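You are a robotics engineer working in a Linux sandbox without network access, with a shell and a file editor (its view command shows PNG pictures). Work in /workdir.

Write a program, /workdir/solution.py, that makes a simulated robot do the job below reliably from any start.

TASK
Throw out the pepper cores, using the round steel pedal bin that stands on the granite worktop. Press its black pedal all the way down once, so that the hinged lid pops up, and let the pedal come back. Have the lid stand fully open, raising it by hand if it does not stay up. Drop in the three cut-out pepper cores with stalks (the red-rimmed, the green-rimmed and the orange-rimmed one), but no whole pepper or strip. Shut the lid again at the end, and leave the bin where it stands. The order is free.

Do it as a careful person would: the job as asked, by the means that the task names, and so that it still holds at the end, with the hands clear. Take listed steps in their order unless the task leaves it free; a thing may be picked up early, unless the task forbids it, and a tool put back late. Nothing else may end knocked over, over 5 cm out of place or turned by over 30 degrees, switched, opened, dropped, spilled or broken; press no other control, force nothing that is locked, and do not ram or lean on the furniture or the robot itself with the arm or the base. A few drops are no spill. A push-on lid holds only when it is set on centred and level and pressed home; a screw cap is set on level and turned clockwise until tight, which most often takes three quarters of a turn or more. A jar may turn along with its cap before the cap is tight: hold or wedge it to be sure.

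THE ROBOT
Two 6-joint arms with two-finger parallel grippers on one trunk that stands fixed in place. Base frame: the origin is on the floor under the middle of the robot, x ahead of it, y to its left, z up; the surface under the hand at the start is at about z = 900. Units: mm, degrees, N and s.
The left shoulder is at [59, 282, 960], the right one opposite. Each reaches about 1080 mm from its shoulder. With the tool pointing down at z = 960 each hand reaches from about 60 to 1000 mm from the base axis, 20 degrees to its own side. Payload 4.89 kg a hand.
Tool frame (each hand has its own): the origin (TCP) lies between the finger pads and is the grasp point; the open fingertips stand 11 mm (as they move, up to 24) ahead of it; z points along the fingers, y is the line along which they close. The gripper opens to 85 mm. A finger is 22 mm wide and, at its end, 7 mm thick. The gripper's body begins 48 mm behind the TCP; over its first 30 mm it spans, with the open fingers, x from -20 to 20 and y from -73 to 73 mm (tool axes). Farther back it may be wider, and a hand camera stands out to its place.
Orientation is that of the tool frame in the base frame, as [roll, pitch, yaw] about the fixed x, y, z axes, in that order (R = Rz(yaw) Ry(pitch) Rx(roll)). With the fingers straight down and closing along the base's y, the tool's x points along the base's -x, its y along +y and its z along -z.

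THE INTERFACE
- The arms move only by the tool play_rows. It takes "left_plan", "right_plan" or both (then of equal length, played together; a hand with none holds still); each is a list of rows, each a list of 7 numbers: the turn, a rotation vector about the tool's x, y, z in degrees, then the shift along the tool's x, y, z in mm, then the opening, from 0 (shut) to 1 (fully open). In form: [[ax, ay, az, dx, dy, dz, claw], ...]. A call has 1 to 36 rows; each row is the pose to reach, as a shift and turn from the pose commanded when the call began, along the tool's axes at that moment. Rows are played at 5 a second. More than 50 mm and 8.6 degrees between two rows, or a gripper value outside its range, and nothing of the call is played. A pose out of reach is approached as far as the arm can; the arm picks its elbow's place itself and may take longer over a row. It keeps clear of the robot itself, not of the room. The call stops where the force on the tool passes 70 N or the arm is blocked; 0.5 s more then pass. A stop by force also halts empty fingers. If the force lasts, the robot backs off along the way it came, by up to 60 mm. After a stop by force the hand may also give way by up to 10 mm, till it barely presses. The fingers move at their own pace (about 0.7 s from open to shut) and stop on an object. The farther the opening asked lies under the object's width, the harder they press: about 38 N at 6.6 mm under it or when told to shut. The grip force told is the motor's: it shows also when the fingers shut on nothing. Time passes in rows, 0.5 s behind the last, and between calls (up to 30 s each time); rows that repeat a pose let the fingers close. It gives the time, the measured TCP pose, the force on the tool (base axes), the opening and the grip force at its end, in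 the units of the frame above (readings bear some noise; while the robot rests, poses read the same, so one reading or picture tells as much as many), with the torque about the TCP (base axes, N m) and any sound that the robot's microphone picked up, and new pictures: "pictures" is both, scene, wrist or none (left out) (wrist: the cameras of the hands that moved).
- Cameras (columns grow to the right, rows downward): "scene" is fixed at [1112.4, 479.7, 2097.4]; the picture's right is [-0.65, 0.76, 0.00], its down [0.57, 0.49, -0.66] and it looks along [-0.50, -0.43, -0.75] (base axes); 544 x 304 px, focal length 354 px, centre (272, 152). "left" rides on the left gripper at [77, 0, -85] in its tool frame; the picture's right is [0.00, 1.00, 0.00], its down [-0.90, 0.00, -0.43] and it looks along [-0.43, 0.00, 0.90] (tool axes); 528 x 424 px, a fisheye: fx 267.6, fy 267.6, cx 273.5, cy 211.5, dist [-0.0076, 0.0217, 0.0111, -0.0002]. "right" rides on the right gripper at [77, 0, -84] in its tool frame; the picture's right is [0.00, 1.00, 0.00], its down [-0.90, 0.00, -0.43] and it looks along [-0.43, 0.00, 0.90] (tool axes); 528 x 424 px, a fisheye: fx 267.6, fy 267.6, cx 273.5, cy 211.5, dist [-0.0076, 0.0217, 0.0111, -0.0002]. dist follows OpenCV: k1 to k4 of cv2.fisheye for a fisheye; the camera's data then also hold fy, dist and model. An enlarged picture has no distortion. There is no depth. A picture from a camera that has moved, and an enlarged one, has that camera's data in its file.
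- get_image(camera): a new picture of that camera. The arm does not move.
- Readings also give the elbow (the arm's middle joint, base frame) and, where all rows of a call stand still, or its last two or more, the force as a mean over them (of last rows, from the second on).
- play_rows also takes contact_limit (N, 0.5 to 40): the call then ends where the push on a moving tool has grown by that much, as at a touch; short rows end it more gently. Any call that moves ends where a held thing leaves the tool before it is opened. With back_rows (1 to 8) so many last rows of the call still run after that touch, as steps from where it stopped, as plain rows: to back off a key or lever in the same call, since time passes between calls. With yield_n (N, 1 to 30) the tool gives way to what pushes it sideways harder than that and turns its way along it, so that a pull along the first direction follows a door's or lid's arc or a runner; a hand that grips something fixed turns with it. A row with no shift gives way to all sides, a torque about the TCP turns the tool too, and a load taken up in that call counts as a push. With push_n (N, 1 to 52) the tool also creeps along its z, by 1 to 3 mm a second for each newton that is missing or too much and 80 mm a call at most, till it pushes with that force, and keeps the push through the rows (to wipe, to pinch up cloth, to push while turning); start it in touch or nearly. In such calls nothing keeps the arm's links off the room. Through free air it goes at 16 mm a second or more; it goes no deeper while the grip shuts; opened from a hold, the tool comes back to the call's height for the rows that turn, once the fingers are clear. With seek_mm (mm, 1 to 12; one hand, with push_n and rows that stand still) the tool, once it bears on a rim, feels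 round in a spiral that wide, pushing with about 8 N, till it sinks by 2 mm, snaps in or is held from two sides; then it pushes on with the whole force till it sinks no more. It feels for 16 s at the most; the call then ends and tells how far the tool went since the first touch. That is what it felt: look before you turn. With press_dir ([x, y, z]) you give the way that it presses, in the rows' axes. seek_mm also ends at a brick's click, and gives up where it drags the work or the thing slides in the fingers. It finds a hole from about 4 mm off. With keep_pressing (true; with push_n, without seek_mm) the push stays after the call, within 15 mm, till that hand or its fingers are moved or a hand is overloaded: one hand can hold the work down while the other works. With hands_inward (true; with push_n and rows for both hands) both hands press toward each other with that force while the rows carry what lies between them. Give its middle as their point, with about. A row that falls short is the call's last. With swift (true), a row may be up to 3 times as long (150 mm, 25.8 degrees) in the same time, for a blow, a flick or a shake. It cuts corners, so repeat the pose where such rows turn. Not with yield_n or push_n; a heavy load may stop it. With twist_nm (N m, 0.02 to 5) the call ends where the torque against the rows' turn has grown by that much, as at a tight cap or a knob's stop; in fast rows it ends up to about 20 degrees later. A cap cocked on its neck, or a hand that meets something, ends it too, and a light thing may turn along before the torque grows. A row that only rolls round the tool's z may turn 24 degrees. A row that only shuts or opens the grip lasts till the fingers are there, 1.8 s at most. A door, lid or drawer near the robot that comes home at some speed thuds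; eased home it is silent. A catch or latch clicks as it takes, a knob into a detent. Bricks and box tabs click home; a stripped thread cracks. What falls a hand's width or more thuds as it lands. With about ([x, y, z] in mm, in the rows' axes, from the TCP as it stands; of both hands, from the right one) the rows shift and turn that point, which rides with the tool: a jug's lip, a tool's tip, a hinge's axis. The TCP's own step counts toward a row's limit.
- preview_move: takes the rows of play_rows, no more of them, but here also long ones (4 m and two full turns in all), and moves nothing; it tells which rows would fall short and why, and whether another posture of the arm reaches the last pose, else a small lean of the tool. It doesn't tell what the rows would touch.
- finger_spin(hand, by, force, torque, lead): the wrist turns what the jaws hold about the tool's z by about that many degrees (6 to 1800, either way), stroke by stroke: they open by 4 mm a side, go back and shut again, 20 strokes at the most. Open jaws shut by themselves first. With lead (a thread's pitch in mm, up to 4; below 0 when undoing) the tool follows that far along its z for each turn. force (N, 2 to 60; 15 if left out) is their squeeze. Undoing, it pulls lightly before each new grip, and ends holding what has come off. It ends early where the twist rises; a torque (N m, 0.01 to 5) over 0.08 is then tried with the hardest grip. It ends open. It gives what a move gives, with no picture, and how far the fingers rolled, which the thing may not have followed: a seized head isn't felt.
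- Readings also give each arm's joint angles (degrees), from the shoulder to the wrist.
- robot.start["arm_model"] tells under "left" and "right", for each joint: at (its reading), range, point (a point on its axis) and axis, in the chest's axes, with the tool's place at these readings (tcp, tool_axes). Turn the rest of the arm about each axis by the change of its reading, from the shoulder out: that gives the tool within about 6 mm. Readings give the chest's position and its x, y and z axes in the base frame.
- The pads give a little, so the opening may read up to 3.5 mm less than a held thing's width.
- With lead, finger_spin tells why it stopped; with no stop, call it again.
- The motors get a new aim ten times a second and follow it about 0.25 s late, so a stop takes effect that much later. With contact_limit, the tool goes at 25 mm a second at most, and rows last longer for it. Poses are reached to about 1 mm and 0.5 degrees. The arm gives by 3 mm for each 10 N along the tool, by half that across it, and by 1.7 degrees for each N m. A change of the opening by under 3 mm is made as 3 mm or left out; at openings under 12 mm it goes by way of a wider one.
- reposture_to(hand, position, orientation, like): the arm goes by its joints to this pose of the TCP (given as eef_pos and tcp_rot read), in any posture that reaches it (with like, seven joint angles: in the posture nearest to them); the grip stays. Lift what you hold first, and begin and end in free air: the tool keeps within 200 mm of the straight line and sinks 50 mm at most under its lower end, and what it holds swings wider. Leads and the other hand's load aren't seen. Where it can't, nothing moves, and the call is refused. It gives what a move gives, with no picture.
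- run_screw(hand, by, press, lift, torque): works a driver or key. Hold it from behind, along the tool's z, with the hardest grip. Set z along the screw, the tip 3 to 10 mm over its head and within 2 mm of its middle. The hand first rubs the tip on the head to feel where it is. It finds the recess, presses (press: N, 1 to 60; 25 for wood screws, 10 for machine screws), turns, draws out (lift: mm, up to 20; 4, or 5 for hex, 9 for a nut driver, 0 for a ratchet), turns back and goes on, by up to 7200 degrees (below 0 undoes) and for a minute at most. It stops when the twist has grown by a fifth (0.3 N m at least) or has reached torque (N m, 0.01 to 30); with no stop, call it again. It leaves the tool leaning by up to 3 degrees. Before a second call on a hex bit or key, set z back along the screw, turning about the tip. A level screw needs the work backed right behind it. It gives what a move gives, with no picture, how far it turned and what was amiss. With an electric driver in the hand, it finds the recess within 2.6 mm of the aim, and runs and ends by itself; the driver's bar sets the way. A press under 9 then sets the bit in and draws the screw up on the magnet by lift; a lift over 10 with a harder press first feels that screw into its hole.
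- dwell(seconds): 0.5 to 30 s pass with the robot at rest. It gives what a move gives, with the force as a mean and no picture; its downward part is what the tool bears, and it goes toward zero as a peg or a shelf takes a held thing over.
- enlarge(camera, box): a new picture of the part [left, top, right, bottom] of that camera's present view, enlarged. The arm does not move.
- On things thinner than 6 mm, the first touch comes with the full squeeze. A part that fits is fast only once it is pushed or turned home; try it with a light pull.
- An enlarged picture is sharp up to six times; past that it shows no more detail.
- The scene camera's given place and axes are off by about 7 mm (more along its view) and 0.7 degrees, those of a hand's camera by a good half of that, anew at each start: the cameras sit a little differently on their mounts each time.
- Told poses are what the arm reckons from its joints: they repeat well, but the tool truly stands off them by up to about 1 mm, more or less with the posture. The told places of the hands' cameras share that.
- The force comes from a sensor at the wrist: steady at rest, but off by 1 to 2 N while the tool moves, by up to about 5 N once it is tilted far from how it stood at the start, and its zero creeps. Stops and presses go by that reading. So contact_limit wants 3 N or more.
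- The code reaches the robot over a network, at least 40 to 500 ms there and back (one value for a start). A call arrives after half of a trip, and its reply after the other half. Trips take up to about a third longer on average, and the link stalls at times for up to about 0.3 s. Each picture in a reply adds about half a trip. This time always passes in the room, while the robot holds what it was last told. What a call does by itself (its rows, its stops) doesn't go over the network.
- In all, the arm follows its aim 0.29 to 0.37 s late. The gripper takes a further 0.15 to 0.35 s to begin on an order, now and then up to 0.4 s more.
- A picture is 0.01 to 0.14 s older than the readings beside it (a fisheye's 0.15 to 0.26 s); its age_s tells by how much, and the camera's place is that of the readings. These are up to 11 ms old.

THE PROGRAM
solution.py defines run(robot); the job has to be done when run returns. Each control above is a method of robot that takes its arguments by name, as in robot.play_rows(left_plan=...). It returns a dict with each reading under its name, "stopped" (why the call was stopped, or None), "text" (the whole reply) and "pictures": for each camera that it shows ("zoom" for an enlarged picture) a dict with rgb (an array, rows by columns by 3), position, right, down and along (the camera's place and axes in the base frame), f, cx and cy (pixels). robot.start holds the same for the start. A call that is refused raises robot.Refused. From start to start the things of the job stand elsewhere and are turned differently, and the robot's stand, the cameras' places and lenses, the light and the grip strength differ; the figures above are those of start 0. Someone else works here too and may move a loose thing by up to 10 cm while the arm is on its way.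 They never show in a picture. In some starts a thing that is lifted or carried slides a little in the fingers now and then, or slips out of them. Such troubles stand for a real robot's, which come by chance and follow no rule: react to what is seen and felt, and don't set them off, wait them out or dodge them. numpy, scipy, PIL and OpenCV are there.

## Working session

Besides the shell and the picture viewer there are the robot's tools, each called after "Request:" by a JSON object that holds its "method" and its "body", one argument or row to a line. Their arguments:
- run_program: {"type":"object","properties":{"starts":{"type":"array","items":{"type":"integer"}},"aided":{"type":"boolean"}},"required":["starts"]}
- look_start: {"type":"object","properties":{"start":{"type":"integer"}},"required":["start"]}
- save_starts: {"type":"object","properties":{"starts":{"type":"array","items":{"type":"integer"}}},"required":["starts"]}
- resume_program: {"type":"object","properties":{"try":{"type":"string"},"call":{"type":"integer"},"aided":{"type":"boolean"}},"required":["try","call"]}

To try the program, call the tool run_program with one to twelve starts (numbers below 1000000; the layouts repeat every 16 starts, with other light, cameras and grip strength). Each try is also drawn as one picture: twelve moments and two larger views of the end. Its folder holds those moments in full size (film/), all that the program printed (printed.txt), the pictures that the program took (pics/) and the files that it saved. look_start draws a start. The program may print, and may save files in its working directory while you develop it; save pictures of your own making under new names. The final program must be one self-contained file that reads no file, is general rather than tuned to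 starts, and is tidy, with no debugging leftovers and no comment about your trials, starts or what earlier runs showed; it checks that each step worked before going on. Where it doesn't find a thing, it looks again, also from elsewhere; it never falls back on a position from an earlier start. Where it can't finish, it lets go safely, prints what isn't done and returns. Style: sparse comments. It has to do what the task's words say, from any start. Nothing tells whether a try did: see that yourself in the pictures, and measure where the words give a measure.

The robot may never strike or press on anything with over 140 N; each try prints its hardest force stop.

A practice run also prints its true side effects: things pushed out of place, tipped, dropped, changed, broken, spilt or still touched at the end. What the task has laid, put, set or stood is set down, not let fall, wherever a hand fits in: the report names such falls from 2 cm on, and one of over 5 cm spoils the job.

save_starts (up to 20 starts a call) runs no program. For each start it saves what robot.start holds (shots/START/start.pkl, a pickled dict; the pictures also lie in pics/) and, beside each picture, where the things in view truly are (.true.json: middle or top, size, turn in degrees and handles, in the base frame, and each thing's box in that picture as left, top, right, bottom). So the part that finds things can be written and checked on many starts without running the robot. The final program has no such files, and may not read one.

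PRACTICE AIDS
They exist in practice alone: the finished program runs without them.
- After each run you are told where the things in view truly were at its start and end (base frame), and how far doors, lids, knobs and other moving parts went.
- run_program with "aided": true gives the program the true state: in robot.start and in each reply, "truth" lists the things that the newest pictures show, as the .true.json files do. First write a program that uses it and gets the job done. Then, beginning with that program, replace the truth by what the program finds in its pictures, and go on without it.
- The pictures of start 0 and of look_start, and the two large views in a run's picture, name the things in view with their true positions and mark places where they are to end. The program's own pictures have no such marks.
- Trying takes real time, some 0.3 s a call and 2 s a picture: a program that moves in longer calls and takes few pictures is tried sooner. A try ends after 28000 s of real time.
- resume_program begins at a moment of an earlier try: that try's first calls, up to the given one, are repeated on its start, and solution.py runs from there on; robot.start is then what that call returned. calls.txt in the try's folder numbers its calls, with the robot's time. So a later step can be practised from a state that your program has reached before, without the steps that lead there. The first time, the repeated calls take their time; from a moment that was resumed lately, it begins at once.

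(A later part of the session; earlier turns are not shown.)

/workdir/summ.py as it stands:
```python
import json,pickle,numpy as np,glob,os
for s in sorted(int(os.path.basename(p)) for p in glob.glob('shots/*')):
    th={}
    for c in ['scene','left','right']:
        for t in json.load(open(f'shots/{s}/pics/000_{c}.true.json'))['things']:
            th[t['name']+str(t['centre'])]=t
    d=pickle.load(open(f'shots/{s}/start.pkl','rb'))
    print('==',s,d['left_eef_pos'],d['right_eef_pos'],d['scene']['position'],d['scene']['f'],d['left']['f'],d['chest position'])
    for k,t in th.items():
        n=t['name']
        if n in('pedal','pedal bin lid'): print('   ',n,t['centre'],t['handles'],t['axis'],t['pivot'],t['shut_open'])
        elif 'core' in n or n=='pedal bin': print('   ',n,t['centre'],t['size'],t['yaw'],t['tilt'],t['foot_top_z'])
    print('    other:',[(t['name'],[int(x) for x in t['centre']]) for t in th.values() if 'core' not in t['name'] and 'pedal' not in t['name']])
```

View /tmp/sc0.png

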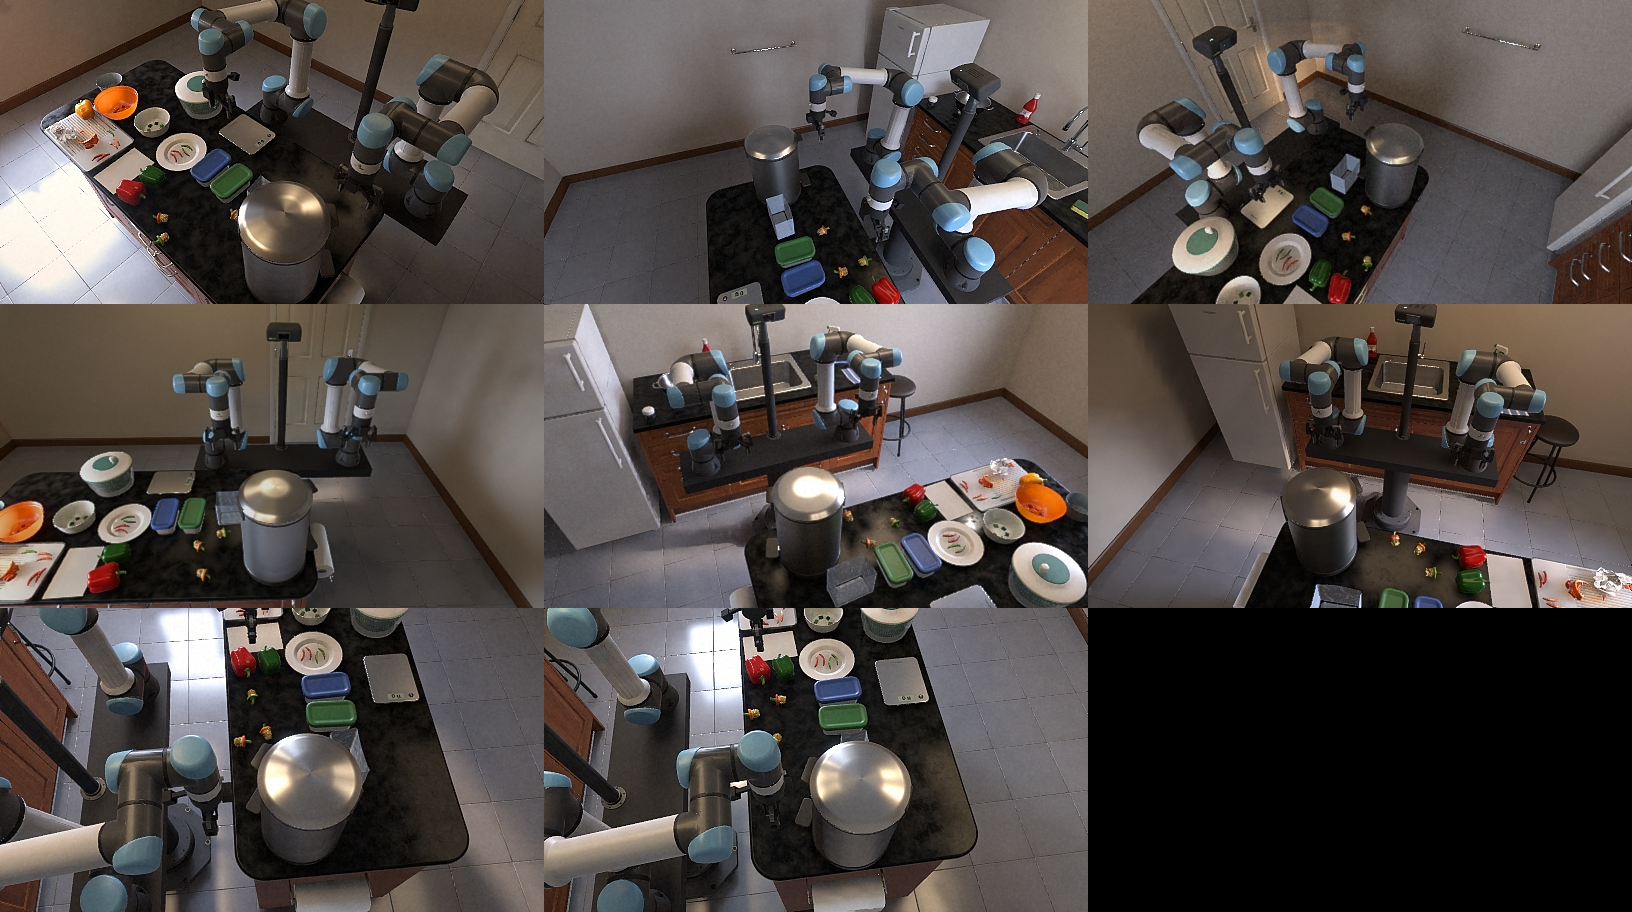

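View /tmp/sc1.png

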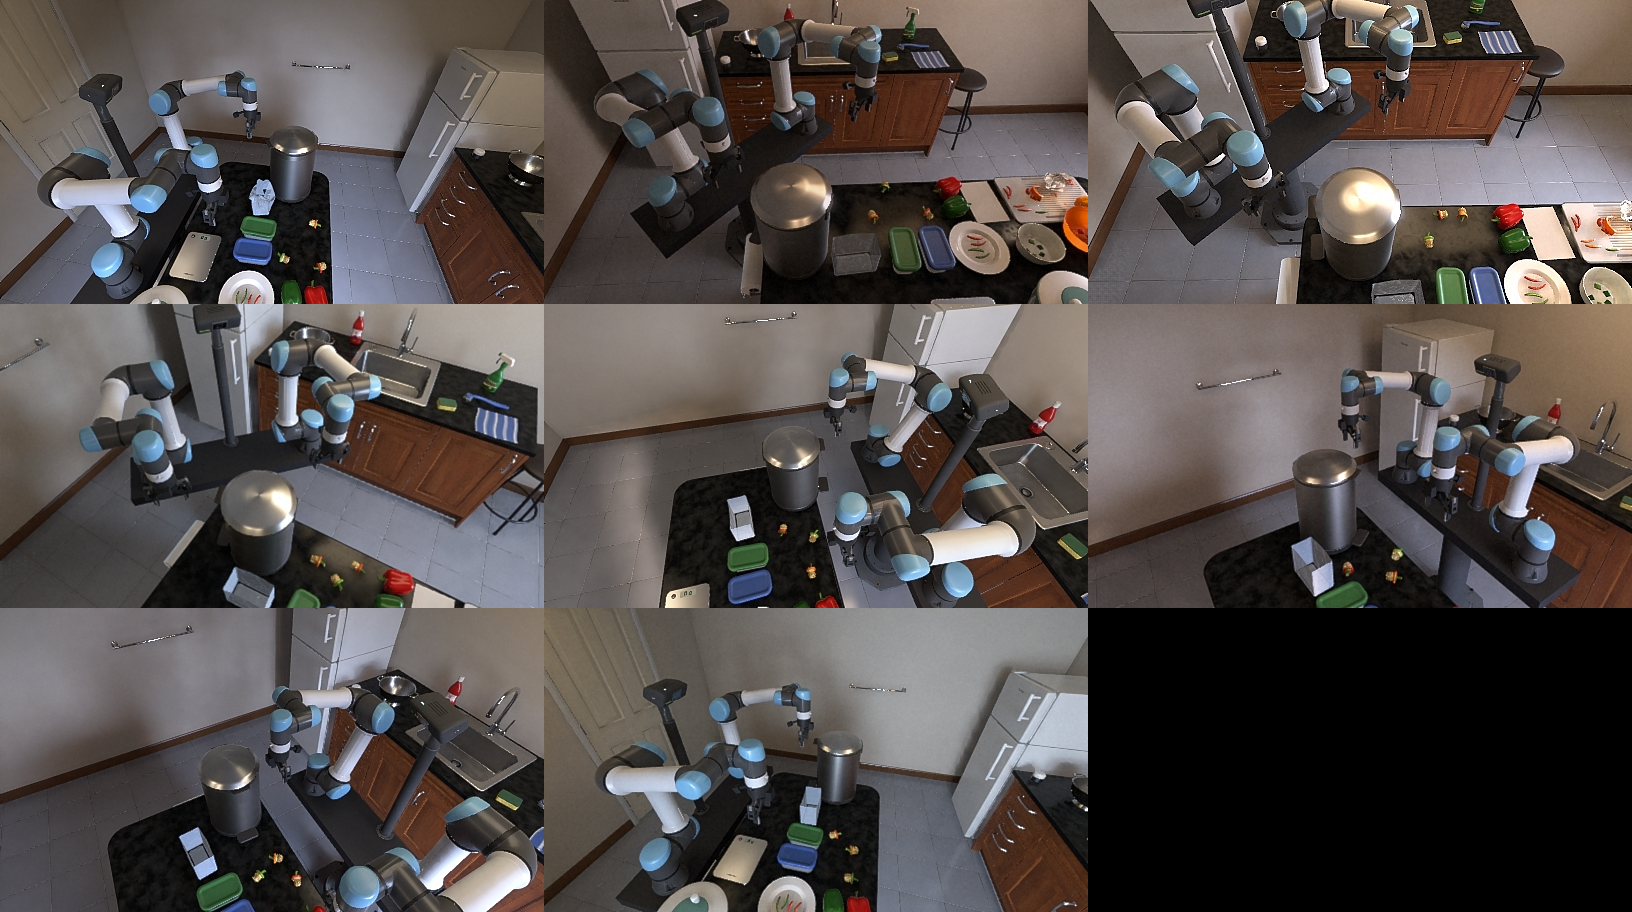

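```bash
cd /workdir; sed -i "s/d\['scene'\]/d['pictures']['scene']/g; s/d\['left'\]/d['pictures']['left']/g" summ.py; python3 summ.py
python3 -c "
from PIL import Image
for k in range(4):
    W=Image.new('RGB',(528*4,424*2))
    for i in range(4):
        s=k*4+i
        W.paste(Image.open(f'shots/{s}/pics/000_right.png'),((i%2)*1056,(i//2)*424))
        W.paste(Image.open(f'shots/{s}/pics/000_left.png'),((i%2)*1056+528,(i//2)*424))
    W.save(f'/tmp/w{k}.png')
"
```

```text
== 0 [512.8, 282.1, 1229.2] [512.8, -281.9, 1229.7] [1112.4  479.7 2097.4] 354.4 267.6 [-0.1, 0.1, 960.0]
    pedal [608.0, 288.0, 939.0] [[606.0, 290.0, 944.0]] [-0.69, -0.73, 0.0] [786.0, 120.0, 936.0] [0.0, 6.0]
    pedal bin lid [716.0, 186.0, 1263.0] [[617.0, 279.0, 1251.0]] [0.69, 0.73, 0.0] [808.0, 99.0, 1249.0] [0.0, 94.0]
    red pepper core [865.0, -289.0, 917.0] [59.0, 42.0, 35.0] -48.0 1 [899.0, 935.0]
    green pepper core [919.0, -215.0, 918.0] [59.0, 41.0, 36.0] -7.0 1 [899.0, 936.0]
    orange pepper core [670.0, -85.0, 917.0] [59.0, 42.0, 35.0] -89.0 1 [899.0, 935.0]
    pedal bin [717.0, 185.0, 1072.0] [250.0, 250.0, 345.0] -133.0 0 [900.0, 1245.0]
    other: [('lid', [585, -305, 959]), ('lid', [585, -185, 959]), ('food box', [585, -305, 930]), ('food box', [585, -185, 930]), ('kitchen scale', [330, -350, 909]), ('green pepper strip', [589, -478, 911]), ('green pepper strip', [564, -496, 911]), ('kitchen scale tare button', [275, -264, 919]), ('freezer bag', [565, 0, 957]), ('dinner plate', [600, -490, 910])]
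== 1 [512.6, 281.8, 1229.4] [512.7, -281.7, 1229.8] [ 855.9  683.  2024.6] 257.9 267.6 [0.1, -0.1, 959.7]
    pedal [598.0, -260.0, 939.0] [[595.0, -260.0, 944.0]] [-0.04, -1.0, 0.0] [843.0, -270.0, 936.0] [0.0, 6.0]
    pedal bin lid [747.0, -266.0, 1263.0] [[611.0, -260.0, 1251.0]] [0.04, 1.0, 0.0] [873.0, -271.0, 1249.0] [0.0, 94.0]
    red pepper core [604.0, 59.0, 917.0] [59.0, 42.0, 35.0] -168.0 1 [899.0, 935.0]
    green pepper core [485.0, 261.0, 918.0] [59.0, 41.0, 36.0] -179.0 1 [899.0, 936.0]
    orange pepper core [605.0, 269.0, 917.0] [59.0, 42.0, 35.0] -13.0 1 [899.0, 935.0]
    pedal bin [748.0, -266.0, 1072.0] [250.0, 250.0, 345.0] -92.0 0 [900.0, 1245.0]
    other: [('red bell pepper', [480, 398, 936]), ('green bell pepper', [575, 414, 934]), ('lid', [765, 255, 959]), ('lid', [765, 135, 959]), ('food box', [765, 255, 930]), ('red pepper strip', [710, 444, 912]), ('food box', [765, 135, 930]), ('red pepper strip', [735, 452, 911]), ('flat paper towel', [530, 555, 900]), ('green pepper strip', [761, 428, 911])]
== 2 [512.7, 282.0, 1229.5] [513.5, -281.9, 1230.0] [1093.  -536.3 2050.2] 252.5 267.6 [0.3, -0.1, 959.9]
    pedal [630.0, 188.0, 939.0] [[627.0, 188.0, 944.0]] [0.01, -1.0, 0.0] [875.0, 191.0, 936.0] [0.0, 6.0]
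    pedal bin lid [779.0, 190.0, 1263.0] [[643.0, 188.0, 1251.0]] [-0.01, 1.0, 0.0] [905.0, 192.0, 1249.0] [0.0, 94.0]
    red pepper core [770.0, -154.0, 917.0] [59.0, 42.0, 35.0] 36.0 1 [899.0, 935.0]
    green pepper core [907.0, -207.0, 918.0] [59.0, 41.0, 36.0] -56.0 1 [899.0, 936.0]
    orange pepper core [765.0, 6.0, 917.0] [59.0, 42.0, 35.0] 0.0 1 [899.0, 935.0]
    other: [('lid', [585, -205, 959]), ('food box', [585, -205, 930]), ('freezer bag', [565, 100, 957]), ('lid', [585, -85, 959]), ('green pepper strip', [589, -378, 911]), ('green pepper strip', [564, -396, 911]), ('dinner plate', [600, -390, 910]), ('red pepper strip', [615, -402, 911]), ('red pepper strip', [640, -394, 912]), ('spinner crank', [330, -543, 1051]), ('kitchen scale', [330, -250, 909])]
== 3 [512.9, 282.3, 1229.2] [512.9, -282.2, 1229.5] [1515.1 -104.  1942.1] 287.5 267.6 [0.1, -0.1, 960.0]
    pedal [779.0, 65.0, 939.0] [[778.0, 68.0, 944.0]] [-0.95, -0.33, 0.0] [859.0, -167.0, 936.0] [0.0, 6.0]
    pedal bin lid [828.0, -76.0, 1263.0] [[783.0, 53.0, 1251.0]] [0.95, 0.33, 0.0] [869.0, -195.0, 1249.0] [0.0, 94.0]
    red pepper core [781.0, -384.0, 917.0] [59.0, 42.0, 35.0] 58.0 1 [899.0, 935.0]
    green pepper core [715.0, -293.0, 918.0] [59.0, 41.0, 36.0] 109.0 1 [899.0, 936.0]
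    orange pepper core [906.0, -346.0, 917.0] [59.0, 42.0, 35.0] 70.0 1 [899.0, 935.0]
    other: [('freezer bag', [615, -250, 957]), ('lid', [635, -435, 959]), ('food box', [635, -435, 930]), ('lid', [635, -555, 959]), ('food box', [635, -555, 930]), ('kitchen scale tare button', [325, -514, 919])]
== 4 [512.9, 281.6, 1229.5] [512.8, -281.6, 1230.0] [1634.9 -358.6 2181.1] 364.5 267.6 [0.0, 0.0, 960.0]
    pedal [783.0, -229.0, 939.0] [[782.0, -232.0, 944.0]] [0.96, -0.27, 0.0] [849.0, 7.0, 936.0] [0.0, 6.0]
    pedal bin lid [823.0, -86.0, 1263.0] [[786.0, -217.0, 1251.0]] [-0.96, 0.27, 0.0] [857.0, 35.0, 1249.0] [0.0, 94.0]
    red pepper core [880.0, 151.0, 917.0] [59.0, 42.0, 35.0] -112.0 1 [899.0, 935.0]
    green pepper core [830.0, 303.0, 918.0] [59.0, 41.0, 36.0] 15.0 1 [899.0, 936.0]
    orange pepper core [719.0, 129.0, 917.0] [59.0, 42.0, 35.0] -171.0 1 [899.0, 935.0]
    pedal bin [823.0, -85.0, 1072.0] [250.0, 250.0, 345.0] -16.0 0 [900.0, 1245.0]
    other: [('red bell pepper', [730, 448, 936])]
== 5 [512.8, 281.9, 1229.8] [513.2, -282.3, 1230.2] [1370.7   59.7 2075.1] 308.2 267.6 [0.1, -0.0, 960.1]
    pedal [716.0, -87.0, 939.0] [[714.0, -84.0, 944.0]] [-0.85, -0.53, 0.0] [845.0, -295.0, 936.0] [0.0, 6.0]
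    pedal bin lid [794.0, -213.0, 1263.0] [[722.0, -98.0, 1251.0]] [0.85, 0.53, 0.0] [861.0, -320.0, 1249.0] [0.0, 94.0]
    red pepper core [703.0, 54.0, 917.0] [59.0, 42.0, 35.0] -158.0 1 [899.0, 935.0]
    green pepper core [815.0, 221.0, 918.0] [59.0, 41.0, 36.0] 99.0 1 [899.0, 936.0]
    orange pepper core [721.0, 162.0, 917.0] [59.0, 42.0, 35.0] 150.0 1 [899.0, 935.0]
    pedal bin [795.0, -214.0, 1072.0] [250.0, 250.0, 345.0] -148.0 0 [900.0, 1245.0]
    other: [('red bell pepper', [730, 348, 936]), ('green bell pepper', [825, 364, 934])]
== 6 [512.5, 281.8, 1229.6] [383.5, -281.9, 1229.4] [ 489.  -638.8 2163.5] 417.6 267.6 [0.2, 0.2, 959.9]
    pedal [494.0, -149.0, 939.0] [[491.0, -147.0, 944.0]] [-0.56, -0.83, 0.0] [697.0, -286.0, 936.0] [0.0, 6.0]
    pedal bin lid [617.0, -232.0, 1263.0] [[505.0, -156.0, 1251.0]] [0.56, 0.83, 0.0] [722.0, -303.0, 1249.0] [0.0, 94.0]
    red pepper core [456.0, 78.0, 917.0] [59.0, 42.0, 35.0] -3.0 1 [899.0, 935.0]
    green pepper core [502.0, 258.0, 918.0] [59.0, 41.0, 36.0] -82.0 1 [899.0, 936.0]
    orange pepper core [538.0, 111.0, 917.0] [59.0, 42.0, 35.0] 108.0 1 [899.0, 935.0]
    pedal bin [618.0, -233.0, 1072.0] [250.0, 250.0, 345.0] -124.0 0 [900.0, 1245.0]
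    other: [('red bell pepper', [480, 398, 936]), ('green bell pepper', [575, 414, 934]), ('lid', [765, 255, 959]), ('lid', [765, 135, 959]), ('food box', [765, 255, 930]), ('red pepper strip', [710, 444, 912]), ('food box', [765, 135, 930]), ('red pepper strip', [735, 452, 911]), ('flat paper towel', [530, 555, 900]), ('green pepper strip', [761, 428, 911])]
== 7 [512.8, 282.2, 1229.5] [512.7, -281.2, 1228.8] [ 579.9 -683.2 2193.3] 417.6 267.6 [-0.1, -0.1, 960.2]
    pedal [596.0, -198.0, 939.0] [[593.0, -197.0, 944.0]] [-0.44, -0.9, 0.0] [816.0, -305.0, 936.0] [0.0, 6.0]
    pedal bin lid [730.0, -264.0, 1263.0] [[608.0, -204.0, 1251.0]] [0.44, 0.9, 0.0] [843.0, -319.0, 1249.0] [0.0, 94.0]
    red pepper core [542.0, 271.0, 917.0] [59.0, 42.0, 35.0] 176.0 1 [899.0, 935.0]
    green pepper core [514.0, 95.0, 918.0] [59.0, 41.0, 36.0] -131.0 1 [899.0, 936.0]
    orange pepper core [439.0, 219.0, 917.0] [59.0, 42.0, 35.0] -172.0 1 [899.0, 935.0]
    pedal bin [731.0, -264.0, 1072.0] [250.0, 250.0, 345.0] -116.0 0 [900.0, 1245.0]
    other: [('red bell pepper', [480, 398, 936]), ('green bell pepper', [575, 414, 934]), ('lid', [765, 255, 959]), ('lid', [765, 135, 959]), ('food box', [765, 255, 930]), ('red pepper strip', [710, 444, 912]), ('food box', [765, 135, 930]), ('red pepper strip', [735, 452, 911]), ('flat paper towel', [530, 555, 900]), ('green pepper strip', [761, 428, 911])]
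== 8 [512.6, 282.0, 1229.9] [512.9, -282.1, 1229.8] [ 800.9 -803.7 1955.7] 237.8 267.6 [0.2, 0.1, 960.1]
    pedal [622.0, 144.0, 939.0] [[619.0, 142.0, 944.0]] [0.46, -0.89, 0.0] [839.0, 257.0, 936.0] [0.0, 6.0]
    pedal bin lid [754.0, 213.0, 1263.0] [[633.0, 150.0, 1251.0]] [-0.46, 0.89, 0.0] [866.0, 271.0, 1249.0] [0.0, 94.0]
    red pepper core [936.0, -263.0, 917.0] [59.0, 42.0, 35.0] -149.0 1 [899.0, 935.0]
    green pepper core [771.0, -245.0, 918.0] [59.0, 41.0, 36.0] 160.0 1 [899.0, 936.0]
    orange pepper core [912.0, -37.0, 917.0] [59.0, 42.0, 35.0] -8.0 1 [899.0, 935.0]
    pedal bin [755.0, 213.0, 1072.0] [250.0, 250.0, 345.0] -63.0 0 [900.0, 1245.0]
    other: [('lid', [635, -255, 959]), ('lid', [635, -135, 959]), ('food box', [635, -255, 930]), ('kitchen scale', [380, -300, 909]), ('food box', [635, -135, 930]), ('kitchen scale tare button', [325, -214, 919]), ('freezer bag', [613, 55, 950]), ('green pepper strip', [614, -446, 911]), ('green pepper strip', [639, -428, 911]), ('spinner crank', [380, -593, 1051])]
== 9 [512.8, 282.1, 1229.5] [383.3, -282.2, 1229.3] [1058.6 -603.8 2055.1] 318.6 267.6 [-0.2, 0.1, 959.9]
    pedal [466.0, -262.0, 939.0] [[463.0, -263.0, 944.0]] [0.42, -0.91, 0.0] [689.0, -160.0, 936.0] [0.0, 6.0]
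    pedal bin lid [602.0, -200.0, 1263.0] [[478.0, -256.0, 1251.0]] [-0.42, 0.91, 0.0] [716.0, -147.0, 1249.0] [0.0, 94.0]
    red pepper core [900.0, 280.0, 917.0] [59.0, 42.0, 35.0] 165.0 1 [899.0, 935.0]
    green pepper core [695.0, 273.0, 918.0] [59.0, 41.0, 36.0] -63.0 1 [899.0, 936.0]
    orange pepper core [748.0, 109.0, 917.0] [59.0, 42.0, 35.0] -34.0 1 [899.0, 935.0]
    pedal bin [602.0, -199.0, 1072.0] [250.0, 250.0, 345.0] -65.0 0 [900.0, 1245.0]
    other: []
== 10 [512.8, 282.1, 1229.4] [513.4, -281.9, 1229.6] [1028.2 -424.5 2128.7] 335.0 267.6 [-0.2, -0.0, 960.2]
    pedal [614.0, -221.0, 939.0] [[612.0, -224.0, 944.0]] [0.75, -0.66, 0.0] [774.0, -36.0, 936.0] [0.0, 6.0]
    pedal bin lid [711.0, -109.0, 1263.0] [[622.0, -212.0, 1251.0]] [-0.75, 0.66, 0.0] [794.0, -14.0, 1249.0] [0.0, 94.0]
    red pepper core [856.0, 206.0, 917.0] [59.0, 42.0, 35.0] -129.0 1 [899.0, 935.0]
    green pepper core [886.0, 94.0, 918.0] [59.0, 41.0, 36.0] 139.0 1 [899.0, 936.0]
    orange pepper core [920.0, 267.0, 917.0] [59.0, 42.0, 35.0] -53.0 1 [899.0, 935.0]
    pedal bin [712.0, -108.0, 1072.0] [250.0, 250.0, 345.0] -41.0 0 [900.0, 1245.0]
    other: []
== 11 [512.6, 282.2, 1229.5] [512.5, -282.1, 1229.5] [1146.7 -124.9 2141.6] 314.0 267.6 [0.0, -0.1, 959.9]
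    pedal [545.0, -137.0, 939.0] [[543.0, -140.0, 944.0]] [0.89, -0.46, 0.0] [657.0, 80.0, 936.0] [0.0, 6.0]
    pedal bin lid [613.0, -5.0, 1263.0] [[551.0, -126.0, 1251.0]] [-0.89, 0.46, 0.0] [671.0, 107.0, 1249.0] [0.0, 94.0]
    red pepper core [814.0, 338.0, 917.0] [59.0, 42.0, 35.0] 35.0 1 [899.0, 935.0]
    green pepper core [842.0, 236.0, 918.0] [59.0, 41.0, 36.0] 13.0 1 [899.0, 936.0]
    orange pepper core [744.0, 197.0, 917.0] [59.0, 42.0, 35.0] 46.0 1 [899.0, 935.0]
    pedal bin [614.0, -4.0, 1072.0] [250.0, 250.0, 345.0] -27.0 0 [900.0, 1245.0]
    other: [('freezer bag', [803, -95, 957]), ('paper towel sheet', [487, -291, 788])]
== 12 [512.2, 282.1, 1230.0] [383.4, -281.9, 1229.6] [ 681.6  591.5 2111.4] 264.9 267.6 [0.0, 0.1, 960.1]
    pedal [457.0, -168.0, 939.0] [[454.0, -168.0, 944.0]] [-0.12, -0.99, 0.0] [700.0, -197.0, 936.0] [0.0, 6.0]
    pedal bin lid [605.0, -186.0, 1263.0] [[470.0, -170.0, 1251.0]] [0.12, 0.99, 0.0] [730.0, -201.0, 1249.0] [0.0, 94.0]
    red pepper core [704.0, 32.0, 917.0] [59.0, 42.0, 35.0] 73.0 1 [899.0, 935.0]
    green pepper core [565.0, 88.0, 918.0] [59.0, 41.0, 36.0] -122.0 1 [899.0, 936.0]
    orange pepper core [611.0, 237.0, 917.0] [59.0, 42.0, 35.0] -94.0 1 [899.0, 935.0]
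    pedal bin [606.0, -186.0, 1072.0] [250.0, 250.0, 345.0] -97.0 0 [900.0, 1245.0]
    other: [('red bell pepper', [580, 398, 936]), ('green bell pepper', [675, 414, 934]), ('lid', [865, 255, 959]), ('flat paper towel', [630, 555, 900])]
== 13 [512.8, 282.2, 1229.5] [512.9, -282.2, 1229.6] [1242.6  949.6 2025.6] 362.2 267.6 [-0.1, 0.0, 960.1]
    pedal [640.0, -7.0, 939.0] [[638.0, -4.0, 944.0]] [-0.84, -0.55, 0.0] [774.0, -211.0, 936.0] [0.0, 6.0]
    pedal bin lid [721.0, -131.0, 1263.0] [[647.0, -17.0, 1251.0]] [0.84, 0.55, 0.0] [791.0, -236.0, 1249.0] [0.0, 94.0]
    red pepper core [761.0, 97.0, 917.0] [59.0, 42.0, 35.0] 67.0 1 [899.0, 935.0]
    green pepper core [547.0, 135.0, 918.0] [59.0, 41.0, 36.0] -150.0 1 [899.0, 936.0]
    orange pepper core [631.0, 222.0, 917.0] [59.0, 42.0, 35.0] 134.0 1 [899.0, 935.0]
    pedal bin [722.0, -132.0, 1072.0] [250.0, 250.0, 345.0] -147.0 0 [900.0, 1245.0]
    other: [('red bell pepper', [580, 498, 936]), ('green bell pepper', [675, 514, 934]), ('lid', [865, 235, 959]), ('lid', [865, 355, 959])]
== 14 [512.5, 282.1, 1230.3] [383.4, -282.1, 1229.6] [ 800.4  405.7 2169.5] 298.9 267.6 [0.0, 0.2, 959.9]
    pedal [562.0, -243.0, 939.0] [[562.0, -240.0, 944.0]] [-1.0, 0.05, 0.0] [551.0, -488.0, 936.0] [0.0, 6.0]
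    pedal bin lid [555.0, -392.0, 1263.0] [[561.0, -256.0, 1251.0]] [1.0, -0.05, 0.0] [549.0, -518.0, 1249.0] [0.0, 94.0]
    red pepper core [466.0, 23.0, 917.0] [59.0, 42.0, 35.0] -111.0 1 [899.0, 935.0]
    green pepper core [593.0, -64.0, 918.0] [59.0, 41.0, 36.0] -162.0 1 [899.0, 936.0]
    orange pepper core [498.0, -97.0, 917.0] [59.0, 42.0, 35.0] -30.0 1 [899.0, 935.0]
    pedal bin [555.0, -393.0, 1072.0] [250.0, 250.0, 345.0] 177.0 0 [900.0, 1245.0]
    other: [('red bell pepper', [480, 198, 936]), ('green bell pepper', [575, 214, 934]), ('flat paper towel', [530, 355, 900]), ('red pepper strip', [505, 468, 918]), ('red pepper strip', [492, 487, 918]), ('red pepper strip', [710, 244, 912]), ('orange pepper strip', [573, 495, 918]), ('red pepper strip', [735, 252, 911]), ('orange pepper strip', [595, 505, 919]), ('dinner plate', [750, 240, 910])]
== 15 [512.8, 282.0, 1229.5] [513.0, -282.1, 1229.8] [ 850.9 -817.8 1884.3] 229.8 267.6 [-0.2, -0.0, 959.9]
    pedal [570.0, 252.0, 939.0] [[567.0, 251.0, 944.0]] [0.17, -0.98, 0.0] [812.0, 294.0, 936.0] [0.0, 6.0]
    pedal bin lid [717.0, 278.0, 1263.0] [[583.0, 254.0, 1251.0]] [-0.17, 0.98, 0.0] [841.0, 300.0, 1249.0] [0.0, 94.0]
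    red pepper core [774.0, -67.0, 917.0] [59.0, 42.0, 35.0] 29.0 1 [899.0, 935.0]
    green pepper core [880.0, -275.0, 918.0] [59.0, 41.0, 36.0] 1.0 1 [899.0, 936.0]
    orange pepper core [866.0, -137.0, 917.0] [59.0, 42.0, 35.0] -167.0 1 [899.0, 935.0]
    pedal bin [718.0, 278.0, 1072.0] [250.0, 250.0, 345.0] -80.0 0 [900.0, 1245.0]
    other: [('lid', [635, -255, 959]), ('lid', [635, -135, 959]), ('food box', [635, -255, 930]), ('kitchen scale', [380, -300, 909]), ('food box', [635, -135, 930]), ('freezer bag', [615, 50, 957]), ('kitchen scale tare button', [325, -214, 919]), ('green pepper strip', [614, -446, 911]), ('green pepper strip', [639, -428, 911]), ('spinner crank', [380, -593, 1051])]
```

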